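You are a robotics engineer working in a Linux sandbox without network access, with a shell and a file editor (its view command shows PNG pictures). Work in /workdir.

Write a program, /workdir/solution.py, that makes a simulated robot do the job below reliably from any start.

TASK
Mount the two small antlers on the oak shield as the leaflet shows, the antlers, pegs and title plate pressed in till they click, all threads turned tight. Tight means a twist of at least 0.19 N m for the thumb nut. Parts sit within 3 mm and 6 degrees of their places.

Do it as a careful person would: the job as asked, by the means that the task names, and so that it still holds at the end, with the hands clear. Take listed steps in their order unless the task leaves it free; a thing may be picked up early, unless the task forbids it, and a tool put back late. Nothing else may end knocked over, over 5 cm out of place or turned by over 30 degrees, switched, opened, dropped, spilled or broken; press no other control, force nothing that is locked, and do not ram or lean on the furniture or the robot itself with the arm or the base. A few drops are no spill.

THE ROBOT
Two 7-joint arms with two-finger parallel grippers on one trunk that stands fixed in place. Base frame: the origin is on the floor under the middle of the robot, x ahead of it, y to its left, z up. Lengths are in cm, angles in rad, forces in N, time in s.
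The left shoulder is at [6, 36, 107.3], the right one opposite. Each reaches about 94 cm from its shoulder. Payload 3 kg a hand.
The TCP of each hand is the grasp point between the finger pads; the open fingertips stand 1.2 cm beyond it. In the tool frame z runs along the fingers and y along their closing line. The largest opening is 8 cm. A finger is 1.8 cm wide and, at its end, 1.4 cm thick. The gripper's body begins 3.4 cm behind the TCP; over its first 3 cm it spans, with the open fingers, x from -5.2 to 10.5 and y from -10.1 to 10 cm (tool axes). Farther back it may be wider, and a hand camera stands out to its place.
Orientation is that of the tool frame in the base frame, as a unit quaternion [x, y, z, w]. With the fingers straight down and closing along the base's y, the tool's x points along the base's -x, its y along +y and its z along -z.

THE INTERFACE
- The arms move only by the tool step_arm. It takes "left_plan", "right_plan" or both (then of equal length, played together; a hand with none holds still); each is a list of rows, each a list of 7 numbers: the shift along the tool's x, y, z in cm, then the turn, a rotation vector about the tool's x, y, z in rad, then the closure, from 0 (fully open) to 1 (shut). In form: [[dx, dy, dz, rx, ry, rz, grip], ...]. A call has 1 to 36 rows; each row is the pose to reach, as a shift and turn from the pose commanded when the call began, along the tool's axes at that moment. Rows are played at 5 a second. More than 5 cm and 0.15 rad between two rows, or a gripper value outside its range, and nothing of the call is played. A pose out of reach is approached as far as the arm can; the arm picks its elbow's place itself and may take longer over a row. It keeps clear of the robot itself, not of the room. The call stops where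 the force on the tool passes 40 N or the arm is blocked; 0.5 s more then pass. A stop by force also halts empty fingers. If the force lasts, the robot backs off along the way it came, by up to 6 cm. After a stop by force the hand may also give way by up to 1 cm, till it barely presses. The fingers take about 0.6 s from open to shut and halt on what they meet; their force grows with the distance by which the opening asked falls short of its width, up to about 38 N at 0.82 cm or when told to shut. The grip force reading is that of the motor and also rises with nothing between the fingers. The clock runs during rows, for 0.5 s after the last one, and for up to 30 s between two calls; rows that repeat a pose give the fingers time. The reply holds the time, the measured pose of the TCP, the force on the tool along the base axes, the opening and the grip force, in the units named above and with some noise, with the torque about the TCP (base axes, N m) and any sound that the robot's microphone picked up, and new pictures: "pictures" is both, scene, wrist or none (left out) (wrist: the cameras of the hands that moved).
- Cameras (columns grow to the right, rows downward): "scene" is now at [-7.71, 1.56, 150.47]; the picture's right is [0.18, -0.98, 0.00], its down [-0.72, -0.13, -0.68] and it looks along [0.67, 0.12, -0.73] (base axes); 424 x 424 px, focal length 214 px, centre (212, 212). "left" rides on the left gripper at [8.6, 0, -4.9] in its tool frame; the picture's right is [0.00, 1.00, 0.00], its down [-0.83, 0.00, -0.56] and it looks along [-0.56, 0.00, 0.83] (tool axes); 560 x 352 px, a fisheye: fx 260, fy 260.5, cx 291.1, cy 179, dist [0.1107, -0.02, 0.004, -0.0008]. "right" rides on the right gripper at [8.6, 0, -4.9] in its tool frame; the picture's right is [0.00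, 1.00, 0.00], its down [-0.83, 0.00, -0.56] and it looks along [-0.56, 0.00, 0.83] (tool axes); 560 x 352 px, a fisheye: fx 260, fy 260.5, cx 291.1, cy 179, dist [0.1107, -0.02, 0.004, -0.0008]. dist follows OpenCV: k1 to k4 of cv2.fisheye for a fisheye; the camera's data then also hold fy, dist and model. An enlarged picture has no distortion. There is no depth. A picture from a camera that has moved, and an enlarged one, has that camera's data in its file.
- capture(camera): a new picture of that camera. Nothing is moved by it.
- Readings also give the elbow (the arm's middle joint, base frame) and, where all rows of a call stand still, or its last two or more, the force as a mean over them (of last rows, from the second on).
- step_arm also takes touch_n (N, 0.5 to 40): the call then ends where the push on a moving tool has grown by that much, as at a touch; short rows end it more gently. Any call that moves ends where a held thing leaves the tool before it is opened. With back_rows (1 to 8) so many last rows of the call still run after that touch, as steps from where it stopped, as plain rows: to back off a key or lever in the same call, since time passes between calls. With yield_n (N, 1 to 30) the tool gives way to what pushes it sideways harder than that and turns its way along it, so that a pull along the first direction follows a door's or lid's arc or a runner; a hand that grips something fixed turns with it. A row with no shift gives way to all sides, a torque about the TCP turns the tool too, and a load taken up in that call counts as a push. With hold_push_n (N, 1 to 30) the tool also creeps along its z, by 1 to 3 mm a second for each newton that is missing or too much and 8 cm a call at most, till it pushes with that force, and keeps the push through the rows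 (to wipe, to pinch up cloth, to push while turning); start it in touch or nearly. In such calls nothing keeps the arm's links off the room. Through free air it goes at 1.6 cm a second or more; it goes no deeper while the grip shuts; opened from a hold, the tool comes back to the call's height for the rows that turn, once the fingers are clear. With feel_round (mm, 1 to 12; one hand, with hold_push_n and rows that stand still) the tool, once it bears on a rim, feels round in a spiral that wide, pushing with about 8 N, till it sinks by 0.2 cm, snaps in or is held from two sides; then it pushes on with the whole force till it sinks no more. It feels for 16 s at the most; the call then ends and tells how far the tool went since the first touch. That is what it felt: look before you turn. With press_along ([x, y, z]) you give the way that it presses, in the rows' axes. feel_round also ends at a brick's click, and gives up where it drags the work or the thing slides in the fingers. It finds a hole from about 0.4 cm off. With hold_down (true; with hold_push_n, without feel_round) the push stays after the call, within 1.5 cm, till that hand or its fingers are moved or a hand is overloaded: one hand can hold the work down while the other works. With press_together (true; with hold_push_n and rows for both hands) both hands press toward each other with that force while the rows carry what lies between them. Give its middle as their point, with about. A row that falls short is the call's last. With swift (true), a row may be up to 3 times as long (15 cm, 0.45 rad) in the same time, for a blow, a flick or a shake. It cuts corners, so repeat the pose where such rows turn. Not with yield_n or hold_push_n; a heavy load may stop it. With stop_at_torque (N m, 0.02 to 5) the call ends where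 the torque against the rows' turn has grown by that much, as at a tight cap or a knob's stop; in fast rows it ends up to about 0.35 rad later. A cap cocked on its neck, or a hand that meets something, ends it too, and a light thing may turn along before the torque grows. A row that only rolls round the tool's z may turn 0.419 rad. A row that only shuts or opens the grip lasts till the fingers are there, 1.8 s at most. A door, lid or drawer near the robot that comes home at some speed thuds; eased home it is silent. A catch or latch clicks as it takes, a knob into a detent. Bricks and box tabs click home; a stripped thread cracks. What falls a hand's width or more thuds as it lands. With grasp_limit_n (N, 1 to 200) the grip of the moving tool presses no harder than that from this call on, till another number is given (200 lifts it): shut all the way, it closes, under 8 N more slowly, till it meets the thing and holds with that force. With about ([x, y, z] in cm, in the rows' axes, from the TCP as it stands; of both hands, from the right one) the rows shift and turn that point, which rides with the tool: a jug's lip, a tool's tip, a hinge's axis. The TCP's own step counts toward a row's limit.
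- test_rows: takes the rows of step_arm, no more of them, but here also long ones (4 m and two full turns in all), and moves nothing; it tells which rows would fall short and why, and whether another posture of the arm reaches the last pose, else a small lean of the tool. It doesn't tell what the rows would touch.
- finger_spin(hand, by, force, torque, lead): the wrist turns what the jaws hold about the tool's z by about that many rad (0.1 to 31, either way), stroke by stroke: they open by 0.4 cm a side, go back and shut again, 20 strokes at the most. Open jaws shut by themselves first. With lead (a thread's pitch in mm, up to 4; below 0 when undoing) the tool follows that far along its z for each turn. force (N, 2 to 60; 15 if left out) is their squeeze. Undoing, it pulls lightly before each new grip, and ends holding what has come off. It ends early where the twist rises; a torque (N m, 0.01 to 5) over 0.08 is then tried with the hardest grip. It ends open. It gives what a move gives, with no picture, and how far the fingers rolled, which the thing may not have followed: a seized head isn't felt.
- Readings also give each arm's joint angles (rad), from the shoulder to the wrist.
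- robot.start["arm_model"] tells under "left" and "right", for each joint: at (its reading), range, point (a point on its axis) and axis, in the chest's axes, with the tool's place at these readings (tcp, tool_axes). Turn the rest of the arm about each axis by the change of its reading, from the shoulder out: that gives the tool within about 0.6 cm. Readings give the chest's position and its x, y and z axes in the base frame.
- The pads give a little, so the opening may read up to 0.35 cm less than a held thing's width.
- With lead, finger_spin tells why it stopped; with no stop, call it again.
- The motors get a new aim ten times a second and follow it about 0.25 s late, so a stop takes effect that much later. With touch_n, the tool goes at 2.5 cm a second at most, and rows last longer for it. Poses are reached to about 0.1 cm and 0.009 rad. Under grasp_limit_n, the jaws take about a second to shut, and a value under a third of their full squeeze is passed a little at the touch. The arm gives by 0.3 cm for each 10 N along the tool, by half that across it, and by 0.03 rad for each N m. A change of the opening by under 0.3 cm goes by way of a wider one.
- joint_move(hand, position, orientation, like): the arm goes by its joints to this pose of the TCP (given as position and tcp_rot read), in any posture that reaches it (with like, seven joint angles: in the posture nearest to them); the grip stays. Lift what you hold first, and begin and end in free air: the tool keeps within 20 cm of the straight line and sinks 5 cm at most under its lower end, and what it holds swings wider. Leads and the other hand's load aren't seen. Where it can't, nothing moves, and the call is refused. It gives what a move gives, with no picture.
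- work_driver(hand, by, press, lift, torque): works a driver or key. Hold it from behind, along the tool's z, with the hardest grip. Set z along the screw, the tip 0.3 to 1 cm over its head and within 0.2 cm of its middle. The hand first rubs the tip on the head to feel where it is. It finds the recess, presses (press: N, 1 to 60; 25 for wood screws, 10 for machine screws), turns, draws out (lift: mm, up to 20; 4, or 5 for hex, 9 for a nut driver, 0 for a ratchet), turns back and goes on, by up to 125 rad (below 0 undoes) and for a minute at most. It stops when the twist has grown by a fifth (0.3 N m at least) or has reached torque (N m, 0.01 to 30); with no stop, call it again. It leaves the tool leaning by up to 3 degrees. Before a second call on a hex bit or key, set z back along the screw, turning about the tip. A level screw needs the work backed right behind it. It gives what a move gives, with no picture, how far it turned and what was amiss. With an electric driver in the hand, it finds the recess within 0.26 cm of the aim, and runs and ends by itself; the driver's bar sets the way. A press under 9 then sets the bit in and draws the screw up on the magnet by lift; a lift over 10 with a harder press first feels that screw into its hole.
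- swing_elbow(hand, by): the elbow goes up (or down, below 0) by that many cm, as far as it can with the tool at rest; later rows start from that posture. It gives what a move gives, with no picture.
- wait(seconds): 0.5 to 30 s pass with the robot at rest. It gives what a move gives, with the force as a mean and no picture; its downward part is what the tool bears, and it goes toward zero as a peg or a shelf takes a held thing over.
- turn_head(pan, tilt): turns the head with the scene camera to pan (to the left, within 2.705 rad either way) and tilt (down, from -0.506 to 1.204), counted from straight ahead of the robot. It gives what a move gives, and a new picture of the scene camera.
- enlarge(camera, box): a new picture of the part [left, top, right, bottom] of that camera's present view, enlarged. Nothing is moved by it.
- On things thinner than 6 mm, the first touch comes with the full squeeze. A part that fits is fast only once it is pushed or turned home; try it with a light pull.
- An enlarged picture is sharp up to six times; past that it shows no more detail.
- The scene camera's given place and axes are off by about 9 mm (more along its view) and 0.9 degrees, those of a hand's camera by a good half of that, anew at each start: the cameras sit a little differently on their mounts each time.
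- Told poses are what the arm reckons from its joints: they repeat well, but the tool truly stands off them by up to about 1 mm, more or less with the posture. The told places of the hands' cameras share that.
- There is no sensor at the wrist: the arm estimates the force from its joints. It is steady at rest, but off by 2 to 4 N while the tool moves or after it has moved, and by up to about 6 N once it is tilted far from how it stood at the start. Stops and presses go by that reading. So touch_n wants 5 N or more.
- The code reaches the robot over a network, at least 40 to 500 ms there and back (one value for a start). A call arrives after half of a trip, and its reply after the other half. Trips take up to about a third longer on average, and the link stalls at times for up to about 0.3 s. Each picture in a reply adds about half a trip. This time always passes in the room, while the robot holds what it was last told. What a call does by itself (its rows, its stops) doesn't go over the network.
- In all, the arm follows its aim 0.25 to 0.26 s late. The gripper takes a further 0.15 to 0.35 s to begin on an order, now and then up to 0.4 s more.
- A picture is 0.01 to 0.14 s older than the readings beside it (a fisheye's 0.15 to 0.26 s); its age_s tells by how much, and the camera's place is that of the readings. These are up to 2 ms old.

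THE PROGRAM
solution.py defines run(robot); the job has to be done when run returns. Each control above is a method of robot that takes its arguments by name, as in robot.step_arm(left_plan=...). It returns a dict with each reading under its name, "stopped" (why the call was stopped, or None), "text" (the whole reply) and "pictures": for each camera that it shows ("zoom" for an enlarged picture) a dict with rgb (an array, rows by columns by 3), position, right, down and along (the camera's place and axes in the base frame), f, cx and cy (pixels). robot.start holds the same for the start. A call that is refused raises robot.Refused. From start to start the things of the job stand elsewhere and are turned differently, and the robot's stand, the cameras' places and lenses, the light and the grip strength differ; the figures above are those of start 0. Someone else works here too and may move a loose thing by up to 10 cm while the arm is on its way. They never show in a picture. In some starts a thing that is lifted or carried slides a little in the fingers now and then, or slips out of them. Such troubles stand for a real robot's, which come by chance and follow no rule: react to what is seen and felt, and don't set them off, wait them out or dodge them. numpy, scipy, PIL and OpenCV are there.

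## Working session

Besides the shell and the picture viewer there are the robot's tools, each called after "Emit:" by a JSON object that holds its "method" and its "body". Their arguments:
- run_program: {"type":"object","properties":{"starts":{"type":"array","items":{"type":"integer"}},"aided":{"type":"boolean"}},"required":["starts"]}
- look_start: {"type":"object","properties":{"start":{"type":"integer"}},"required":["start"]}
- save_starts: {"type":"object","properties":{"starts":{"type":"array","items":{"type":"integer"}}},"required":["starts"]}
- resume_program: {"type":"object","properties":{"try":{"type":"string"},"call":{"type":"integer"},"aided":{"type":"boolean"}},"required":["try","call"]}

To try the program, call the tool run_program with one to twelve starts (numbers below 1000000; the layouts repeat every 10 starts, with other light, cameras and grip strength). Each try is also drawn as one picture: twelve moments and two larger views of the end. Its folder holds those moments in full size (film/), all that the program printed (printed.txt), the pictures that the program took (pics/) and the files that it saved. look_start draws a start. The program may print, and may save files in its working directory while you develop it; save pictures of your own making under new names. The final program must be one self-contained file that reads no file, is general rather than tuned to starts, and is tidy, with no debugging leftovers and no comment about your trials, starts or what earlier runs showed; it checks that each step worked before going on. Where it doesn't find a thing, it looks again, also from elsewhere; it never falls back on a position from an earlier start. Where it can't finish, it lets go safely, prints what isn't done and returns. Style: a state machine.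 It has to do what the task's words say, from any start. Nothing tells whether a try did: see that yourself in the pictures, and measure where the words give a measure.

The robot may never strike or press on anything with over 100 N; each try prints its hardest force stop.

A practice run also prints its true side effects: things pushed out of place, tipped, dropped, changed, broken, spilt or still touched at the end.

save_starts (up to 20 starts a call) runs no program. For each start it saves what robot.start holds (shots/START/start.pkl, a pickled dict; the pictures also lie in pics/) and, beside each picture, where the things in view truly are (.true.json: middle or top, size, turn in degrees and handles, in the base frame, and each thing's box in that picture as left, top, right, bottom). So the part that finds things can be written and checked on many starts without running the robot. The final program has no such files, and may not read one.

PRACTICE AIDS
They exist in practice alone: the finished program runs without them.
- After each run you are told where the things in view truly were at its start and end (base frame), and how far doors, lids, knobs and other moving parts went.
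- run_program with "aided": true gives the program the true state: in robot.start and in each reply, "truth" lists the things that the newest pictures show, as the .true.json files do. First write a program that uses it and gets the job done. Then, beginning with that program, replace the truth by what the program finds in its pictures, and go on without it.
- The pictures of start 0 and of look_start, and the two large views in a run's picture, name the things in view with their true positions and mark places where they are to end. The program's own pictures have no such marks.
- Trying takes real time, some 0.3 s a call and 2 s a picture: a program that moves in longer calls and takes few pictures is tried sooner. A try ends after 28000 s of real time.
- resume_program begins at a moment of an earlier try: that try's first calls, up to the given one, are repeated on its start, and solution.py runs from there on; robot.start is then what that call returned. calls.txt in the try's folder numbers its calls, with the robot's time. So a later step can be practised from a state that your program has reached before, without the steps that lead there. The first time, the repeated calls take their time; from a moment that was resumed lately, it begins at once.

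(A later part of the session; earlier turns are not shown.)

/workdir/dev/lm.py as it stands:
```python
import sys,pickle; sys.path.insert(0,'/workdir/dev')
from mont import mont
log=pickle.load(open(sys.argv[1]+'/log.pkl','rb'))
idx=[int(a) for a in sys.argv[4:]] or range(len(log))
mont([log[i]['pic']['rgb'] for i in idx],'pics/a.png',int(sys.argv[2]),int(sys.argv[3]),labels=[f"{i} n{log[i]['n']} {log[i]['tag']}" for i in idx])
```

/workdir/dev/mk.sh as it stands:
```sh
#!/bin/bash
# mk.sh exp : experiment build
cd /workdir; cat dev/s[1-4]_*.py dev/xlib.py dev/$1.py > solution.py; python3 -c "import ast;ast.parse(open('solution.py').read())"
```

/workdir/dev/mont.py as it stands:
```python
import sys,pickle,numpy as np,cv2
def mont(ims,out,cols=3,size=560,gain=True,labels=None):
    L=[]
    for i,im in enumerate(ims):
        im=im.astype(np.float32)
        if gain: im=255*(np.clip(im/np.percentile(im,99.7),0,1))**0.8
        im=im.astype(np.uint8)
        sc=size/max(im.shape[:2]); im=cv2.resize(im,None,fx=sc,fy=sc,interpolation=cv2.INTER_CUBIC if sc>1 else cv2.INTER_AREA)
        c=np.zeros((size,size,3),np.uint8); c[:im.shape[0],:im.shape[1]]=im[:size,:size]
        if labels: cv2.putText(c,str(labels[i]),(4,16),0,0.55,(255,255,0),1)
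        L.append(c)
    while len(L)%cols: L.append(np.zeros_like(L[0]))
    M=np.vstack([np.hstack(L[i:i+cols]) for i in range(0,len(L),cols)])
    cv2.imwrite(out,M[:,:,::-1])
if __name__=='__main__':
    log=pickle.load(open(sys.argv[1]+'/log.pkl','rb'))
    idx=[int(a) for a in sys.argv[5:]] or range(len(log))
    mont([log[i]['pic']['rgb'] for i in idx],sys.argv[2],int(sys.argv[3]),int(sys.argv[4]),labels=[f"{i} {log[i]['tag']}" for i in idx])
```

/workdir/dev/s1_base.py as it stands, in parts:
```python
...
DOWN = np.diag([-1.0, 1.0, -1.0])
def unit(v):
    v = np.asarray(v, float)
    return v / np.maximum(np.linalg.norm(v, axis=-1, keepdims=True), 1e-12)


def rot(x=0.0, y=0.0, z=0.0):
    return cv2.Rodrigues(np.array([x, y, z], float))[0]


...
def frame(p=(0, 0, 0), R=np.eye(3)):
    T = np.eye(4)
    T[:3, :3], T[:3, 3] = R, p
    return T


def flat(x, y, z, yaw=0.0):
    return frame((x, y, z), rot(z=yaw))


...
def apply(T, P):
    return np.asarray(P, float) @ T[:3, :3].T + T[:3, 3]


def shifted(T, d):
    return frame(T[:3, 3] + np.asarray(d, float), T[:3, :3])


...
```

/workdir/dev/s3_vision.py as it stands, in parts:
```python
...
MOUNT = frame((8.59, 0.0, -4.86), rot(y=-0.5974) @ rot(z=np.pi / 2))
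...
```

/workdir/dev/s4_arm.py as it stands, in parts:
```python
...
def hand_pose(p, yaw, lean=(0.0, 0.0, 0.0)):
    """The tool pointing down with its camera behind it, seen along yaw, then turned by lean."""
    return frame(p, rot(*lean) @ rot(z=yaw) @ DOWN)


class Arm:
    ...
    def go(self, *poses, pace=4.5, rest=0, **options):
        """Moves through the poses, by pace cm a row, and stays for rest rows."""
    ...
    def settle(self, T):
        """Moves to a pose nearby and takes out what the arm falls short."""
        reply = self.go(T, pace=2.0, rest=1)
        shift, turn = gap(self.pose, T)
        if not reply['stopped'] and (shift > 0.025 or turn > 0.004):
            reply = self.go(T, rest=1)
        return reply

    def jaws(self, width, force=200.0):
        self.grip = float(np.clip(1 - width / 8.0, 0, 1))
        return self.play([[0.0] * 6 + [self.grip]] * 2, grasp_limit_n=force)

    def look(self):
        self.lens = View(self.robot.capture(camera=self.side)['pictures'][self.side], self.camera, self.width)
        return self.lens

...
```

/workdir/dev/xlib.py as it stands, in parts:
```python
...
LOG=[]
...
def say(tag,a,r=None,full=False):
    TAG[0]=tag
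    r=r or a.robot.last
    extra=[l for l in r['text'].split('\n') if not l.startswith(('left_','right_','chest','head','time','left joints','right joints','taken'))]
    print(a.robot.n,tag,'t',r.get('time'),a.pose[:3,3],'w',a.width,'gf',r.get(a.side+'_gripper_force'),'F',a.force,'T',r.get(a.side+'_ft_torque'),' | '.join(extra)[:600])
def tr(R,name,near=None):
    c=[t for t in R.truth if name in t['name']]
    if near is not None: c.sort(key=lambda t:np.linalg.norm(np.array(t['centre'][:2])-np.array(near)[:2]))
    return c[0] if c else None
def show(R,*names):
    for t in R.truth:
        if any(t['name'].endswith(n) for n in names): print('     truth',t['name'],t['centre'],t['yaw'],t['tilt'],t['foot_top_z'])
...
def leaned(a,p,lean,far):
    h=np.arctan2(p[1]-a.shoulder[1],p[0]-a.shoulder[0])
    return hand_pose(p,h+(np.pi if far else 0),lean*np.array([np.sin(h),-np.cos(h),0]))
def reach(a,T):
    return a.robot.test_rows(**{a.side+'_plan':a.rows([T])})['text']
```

```bash
cd /workdir; cat > dev/e9.py <<'EOF'
def body(R,L,Q):
    S=flat(81.3,17.2,74,np.radians(-87))@flat(0,-0.77,0)
    st=apply(S,[6.2,6.3,5.6]); G=leaned(L,st,0.4,True); print(st,reach(L,G))
    Q.go(hand_pose([50,-35,100],-0.3))
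    L.grip=1-3/8
    L.go(shifted(G,[-6,0,14]),rest=1); L.look(); L.go(shifted(G,[0,0,5]),rest=1); L.look(); L.settle(G); L.jaws(0); say('stud',L); L.look(); show(R,'shield')
    d=unit([6-st[0],36-st[1],0])
    for k in range(1,5):
        L.go(shifted(G,2.0*k*d),pace=0.5,rest=2); say('drag',L); L.look(); show(R,'shield','nut','peg')
    L.jaws(3); L.go(shifted(L.pose,[0,0,10]),rest=1); L.look(); show(R,'shield')
    L.go(hand_pose([70,45,98],np.pi/2),rest=1); L.look()
    L.go(hand_pose([60,40,100],0))
    for p,q,lean in (((69.6,-27.2),(56,-8),0.0),((74.4,-1.8),(77,-15),0.4)):
        G=leaned(Q,np.array([*p,79.0]),lean,lean>0); Q.grip=1-4.4/8
        Q.go(shifted(G,[0,0,9]),rest=1); Q.look(); Q.go(shifted(G,[0,0,3])); Q.settle(G); Q.jaws(0,20); say('peg',Q)
        Q.go(shifted(G,[0,0,9]),rest=1); Q.look(); show(R,'peg')
        D=leaned(Q,np.array([*q,79.0]),lean,lean>0)
        Q.go(shifted(D,[0,0,9])); Q.go(shifted(D,[0,0,1])); Q.go(shifted(D,[0,0,-0.3]),pace=0.15,touch_n=5); say('put',Q); Q.look(); show(R,'peg')
        Q.jaws(4.4); Q.go(shifted(Q.pose,[0,0,9]),rest=1); Q.look(); show(R,'peg')
EOF
dev/mk.sh e9
```

```text
(no output)
```

Emit:
{"method": "run_program", "body": {"starts": [1], "aided": true}}

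```text
start 1: the program ran to its end; ended at 76 s after 59 calls; force stops 0; side effects: none; picture: runs/012_start1/film.png
truly, at the start (base frame, cm): oak shield middle [81.3, 17.2, 77.5], turned -87.0 degrees; backing pad middle [61.0, 41.3, 75.8], turned -87.0 degrees; walnut block middle [78.4, 42.3, 75.7], turned -86.0 degrees; leather cover middle [70.0, 41.8, 75.8], turned -87.0 degrees; thick washer middle [63.1, -2.5, 76.5], turned 180.0 degrees; thick washer middle [63.1, -8.3, 76.5], turned 180.0 degrees; brass collar middle [63.1, -15.0, 76.6], turned 180.0 degrees; brass collar middle [63.1, -21.8, 76.6], turned 180.0 degrees; thumb nut middle [63.9, 24.2, 74.8], turned 166.0 degrees; thumb nut middle [82.3, -2.2, 74.8], turned 9.0 degrees; forked antler middle [91.3, 43.3, 74.9], turned -172.0 degrees; three-point antler middle [87.3, -15.3, 74.8], turned -8.0 degrees; title plate middle [74.4, -21.2, 75.0], turned 26.0 degrees; hanging peg middle [58.1, 1.2, 76.9], turned -157.0 degrees; hanging peg middle [69.6, -27.2, 76.9], turned -122.0 degrees; hanging peg middle [74.4, -1.8, 76.9], turned 162.0 degrees
truly, at the end (base frame, cm): oak shield middle [75.9, 20.8, 77.5], turned -104.0 degrees; backing pad middle [61.0, 41.3, 75.8], turned -87.0 degrees; walnut block middle [78.4, 42.3, 75.7], turned -86.0 degrees; leather cover middle [70.0, 41.8, 75.8], turned -87.0 degrees; thick washer middle [63.1, -2.5, 76.5], turned 180.0 degrees; brass collar middle [63.1, -15.0, 76.6], turned 180.0 degrees; brass collar middle [63.1, -21.8, 76.6], turned 180.0 degrees; thumb nut middle [63.0, 25.0, 74.8], turned 166.0 degrees; thumb nut middle [82.3, -2.2, 74.8], turned 9.0 degrees; forked antler middle [91.3, 43.3, 74.9], turned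 -172.0 degrees; three-point antler middle [87.3, -15.3, 74.8], turned -8.0 degrees; title plate middle [74.4, -21.2, 75.0], turned 26.0 degrees; hanging peg middle [58.1, 1.2, 76.9], turned -157.0 degrees; hanging peg middle [56.0, -8.0, 76.9], turned -101.0 degrees; hanging peg middle [77.0, -15.0, 76.9], turned 152.0 degrees; drilled parts board middle [65.9, -12.5, 75.1], turned -90.0 degrees
 75.6]
     truth thumb nut [82.3, -2.2, 74.8] 9.0 0 [74.0, 75.6]
     truth hanging peg [58.1, 1.2, 76.9] -157.0 0 [74.0, 79.8]
     truth hanging peg [69.6, -27.2, 76.9] -122.0 0 [74.0, 79.8]
     truth hanging peg [74.4, -1.8, 76.9] 162.0 0 [74.0, 79.8]
     truth oak shield [75.9, 20.8, 77.5] -104.0 0 [74.0, 81.0]
34 peg t 47.0 [ 69.59 -27.17  79.07] w 2.24 gf 21.9 F [-1.49  0.47  0.86] T [0.03, -0.09, 0.0] 
     truth hanging peg [58.1, 1.2, 76.9] -157.0 0 [74.0, 79.8]
     truth hanging peg [69.7, -27.3, 85.8] -122.0 1 [82.9, 88.8]
     truth hanging peg [74.4, -1.8, 76.9] 162.0 0 [74.0, 79.8]
   STOP 39 stopped in row 9 (right hand): the force on the tool changed by as much as was asked; the commanded pose now lies on the row's line, as far along as the tool got
39 put t 53.3 [56.03 -7.98 79.04] w 2.24 gf 22.1 F [-1.  -0.6  0.6] T [0.1, -0.1, 0.04] stopped in row 9 (right hand): the force on the tool changed by as much as was asked; the commanded pose now lies on the row's line, as far along as the tool got
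     truth hanging peg [58.1, 1.2, 76.9] -157.0 0 [74.0, 79.8]
     truth hanging peg [56.0, -8.0, 76.9] -101.0 1 [74.0, 79.8]
     truth hanging peg [74.4, -1.8, 76.9] 162.0 0 [74.0, 79.8]
     truth hanging peg [58.1, 1.2, 76.9] -157.0 0 [74.0, 79.8]
     truth hanging peg [56.0, -8.0, 76.9] -101.0 0 [74.0, 79.8]
     truth hanging peg [74.4, -1.8, 76.9] 162.0 0 [74.0, 79.8]
50 peg t 67.0 [74.37 -1.79 79.06] w 2.24 gf 22.0 F [ 0.46 -1.21  0.01] T [0.02, 0.03, -0.07] 
     truth hanging peg [58.1, 1.2, 76.9] -157.0 0 [74.0, 79.8]
     truth hanging peg [56.0, -8.0, 76.9] -101.0 0 [74.0, 79.8]
     truth hanging peg [74.4, -1.8, 85.8] 162.0 1 [82.9, 88.7]
   STOP 55 stopped in row 9 (right hand): the force on the tool changed by as much as was asked; the commanded pose now lies on the row's line, as far along as the tool got
55 put t 73.0 [ 76.99 -15.07  79.05] w 2.24 gf 21.7 F [0.6 0.4 1.2] T [-0.03, 0.18, 0.0] stopped in row 9 (right hand): the force on the tool changed by as much as was asked; the commanded pose now lies on the row's line, as far along as the tool got
     truth hanging peg [58.1, 1.2, 76.9] -157.0 0 [74.0, 79.8]
     truth hanging peg [56.0, -8.0, 76.9] -101.0 0 [74.0, 79.8]
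     truth hanging peg [77.0, -15.1, 76.9] 152.0 1 [74.0, 79.8]
     truth hanging peg [58.1, 1.2, 76.9] -157.0 0 [74.0, 79.8]
     truth hanging peg [56.0, -8.0, 76.9] -101.0 0 [74.0, 79.8]
     truth hanging peg [77.0, -15.0, 76.9] 152.0 0 [74.0, 79.8]
```

```bash
cd /workdir; grep -E "drag|stud|shield" runs/012_start1/printed.txt | cut -c1-200 | head -20; python3 dev/lm.py runs/012_start1 4 480 0 1 2 6 7 8 9 13
```

```text
11 stud t 14.8 [87.12 11.31 79.6 ] w 0.59 gf 22.0 F [0.38 2.32 0.02] T [-0.41, 0.1, -0.12] 
     truth oak shield [81.3, 17.2, 77.5] -87.0 0 [74.0, 81.0]
13 drag t 16.6 [85.22 11.8  79.57] w 0.59 gf 22.1 F [ 2.42 -3.35  0.24] T [0.08, -0.03, 0.02] 
     truth oak shield [79.9, 18.0, 77.5] -91.0 0 [74.0, 81.0]
15 drag t 18.7 [83.35 12.52 79.56] w 0.59 gf 21.9 F [ 2.91 -2.8   0.77] T [0.01, -0.07, -0.02] 
     truth oak shield [78.6, 19.1, 77.5] -96.0 0 [74.0, 81.0]
17 drag t 21.5 [81.43 13.05 79.59] w 0.59 gf 22.6 F [ 2.4   0.34 -0.31] T [-0.1, 0.02, -0.12] 
     truth oak shield [77.3, 20.0, 77.5] -100.0 0 [74.0, 81.1]
19 drag t 23.6 [79.51 13.63 79.64] w 0.59 gf 21.7 F [ 0.7  -0.44  0.29] T [-0.17, 0.02, -0.01] 
     truth oak shield [75.9, 20.8, 77.5] -104.0 0 [74.0, 81.1]
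     truth oak shield [75.9, 20.8, 77.5] -104.0 0 [74.0, 81.0]
```

View /workdir/pics/a.png

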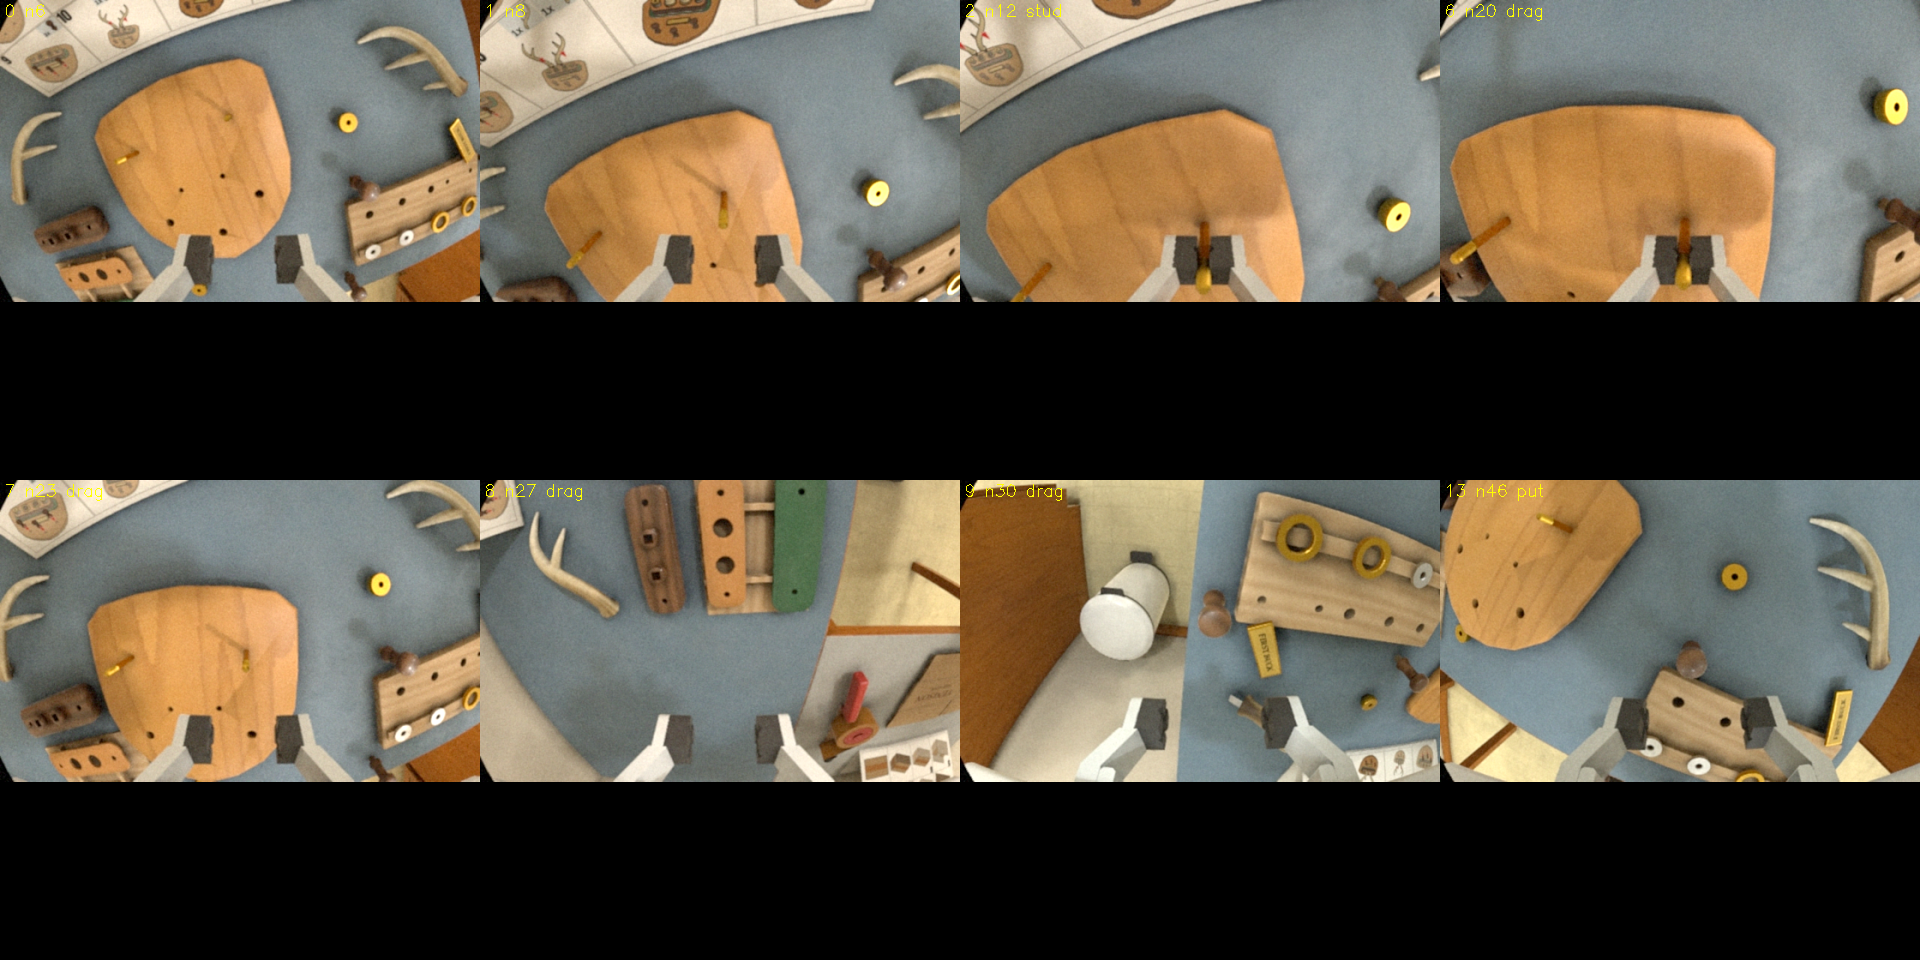

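```bash
cd /workdir; cat > dev/e10.py <<'EOF'
def eye(a,point,dist,yaw,lean):
    R=rot(z=yaw)@rot(y=lean)@DOWN
    C=frame(R=R)@MOUNT
    return frame(np.array(point,float)-dist*C[:3,2]-C[:3,3],R)
def body(R,L,Q):
    sh=tr(R,'shield'); c=np.array([*sh['centre'][:2],76]); w=[t for t in R.truth if 'three' in t['name']][0]; dy=w['centre'][1]+15.3
    LOG.append(dict(n=0,tag='start',cam='left',hand='left',pic=R.start['pictures']['left'],truth=R.truth,width=8.0))
    LOG.append(dict(n=0,tag='start',cam='right',hand='right',pic=R.start['pictures']['right'],truth=R.truth,width=8.0))
    def shot(a,T,tag):
        r=a.go(T,rest=2); say(tag,a); a.look()
    Q.go(hand_pose([42,-36,103],0))
    for y in (55,35,15): shot(L,eye(L,[75,y,74],34,-np.pi,0.5),'survey')
    shot(L,eye(L,c,20,-np.pi,0.3),'cal')
    shot(L,eye(L,c,20,-np.pi/2,0.0),'cal')
    shot(L,eye(L,c,20,0,0.0),'cal')
    shot(L,eye(L,c,20,np.pi/2,0.0),'cal')
    L.go(hand_pose([42,36,103],0))
    for y in (5,-17): shot(Q,eye(Q,[75,y,74],34,np.pi,0.5),'survey')
    b=[66,-12.5+dy,75.5]
    shot(Q,eye(Q,b,20,np.pi,0.3),'cal')
    shot(Q,eye(Q,b,20,np.pi/2,0.0),'cal')
    shot(Q,eye(Q,b,20,0,0.0),'cal')
EOF
dev/mk.sh e10
```

```text
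(no output)
```

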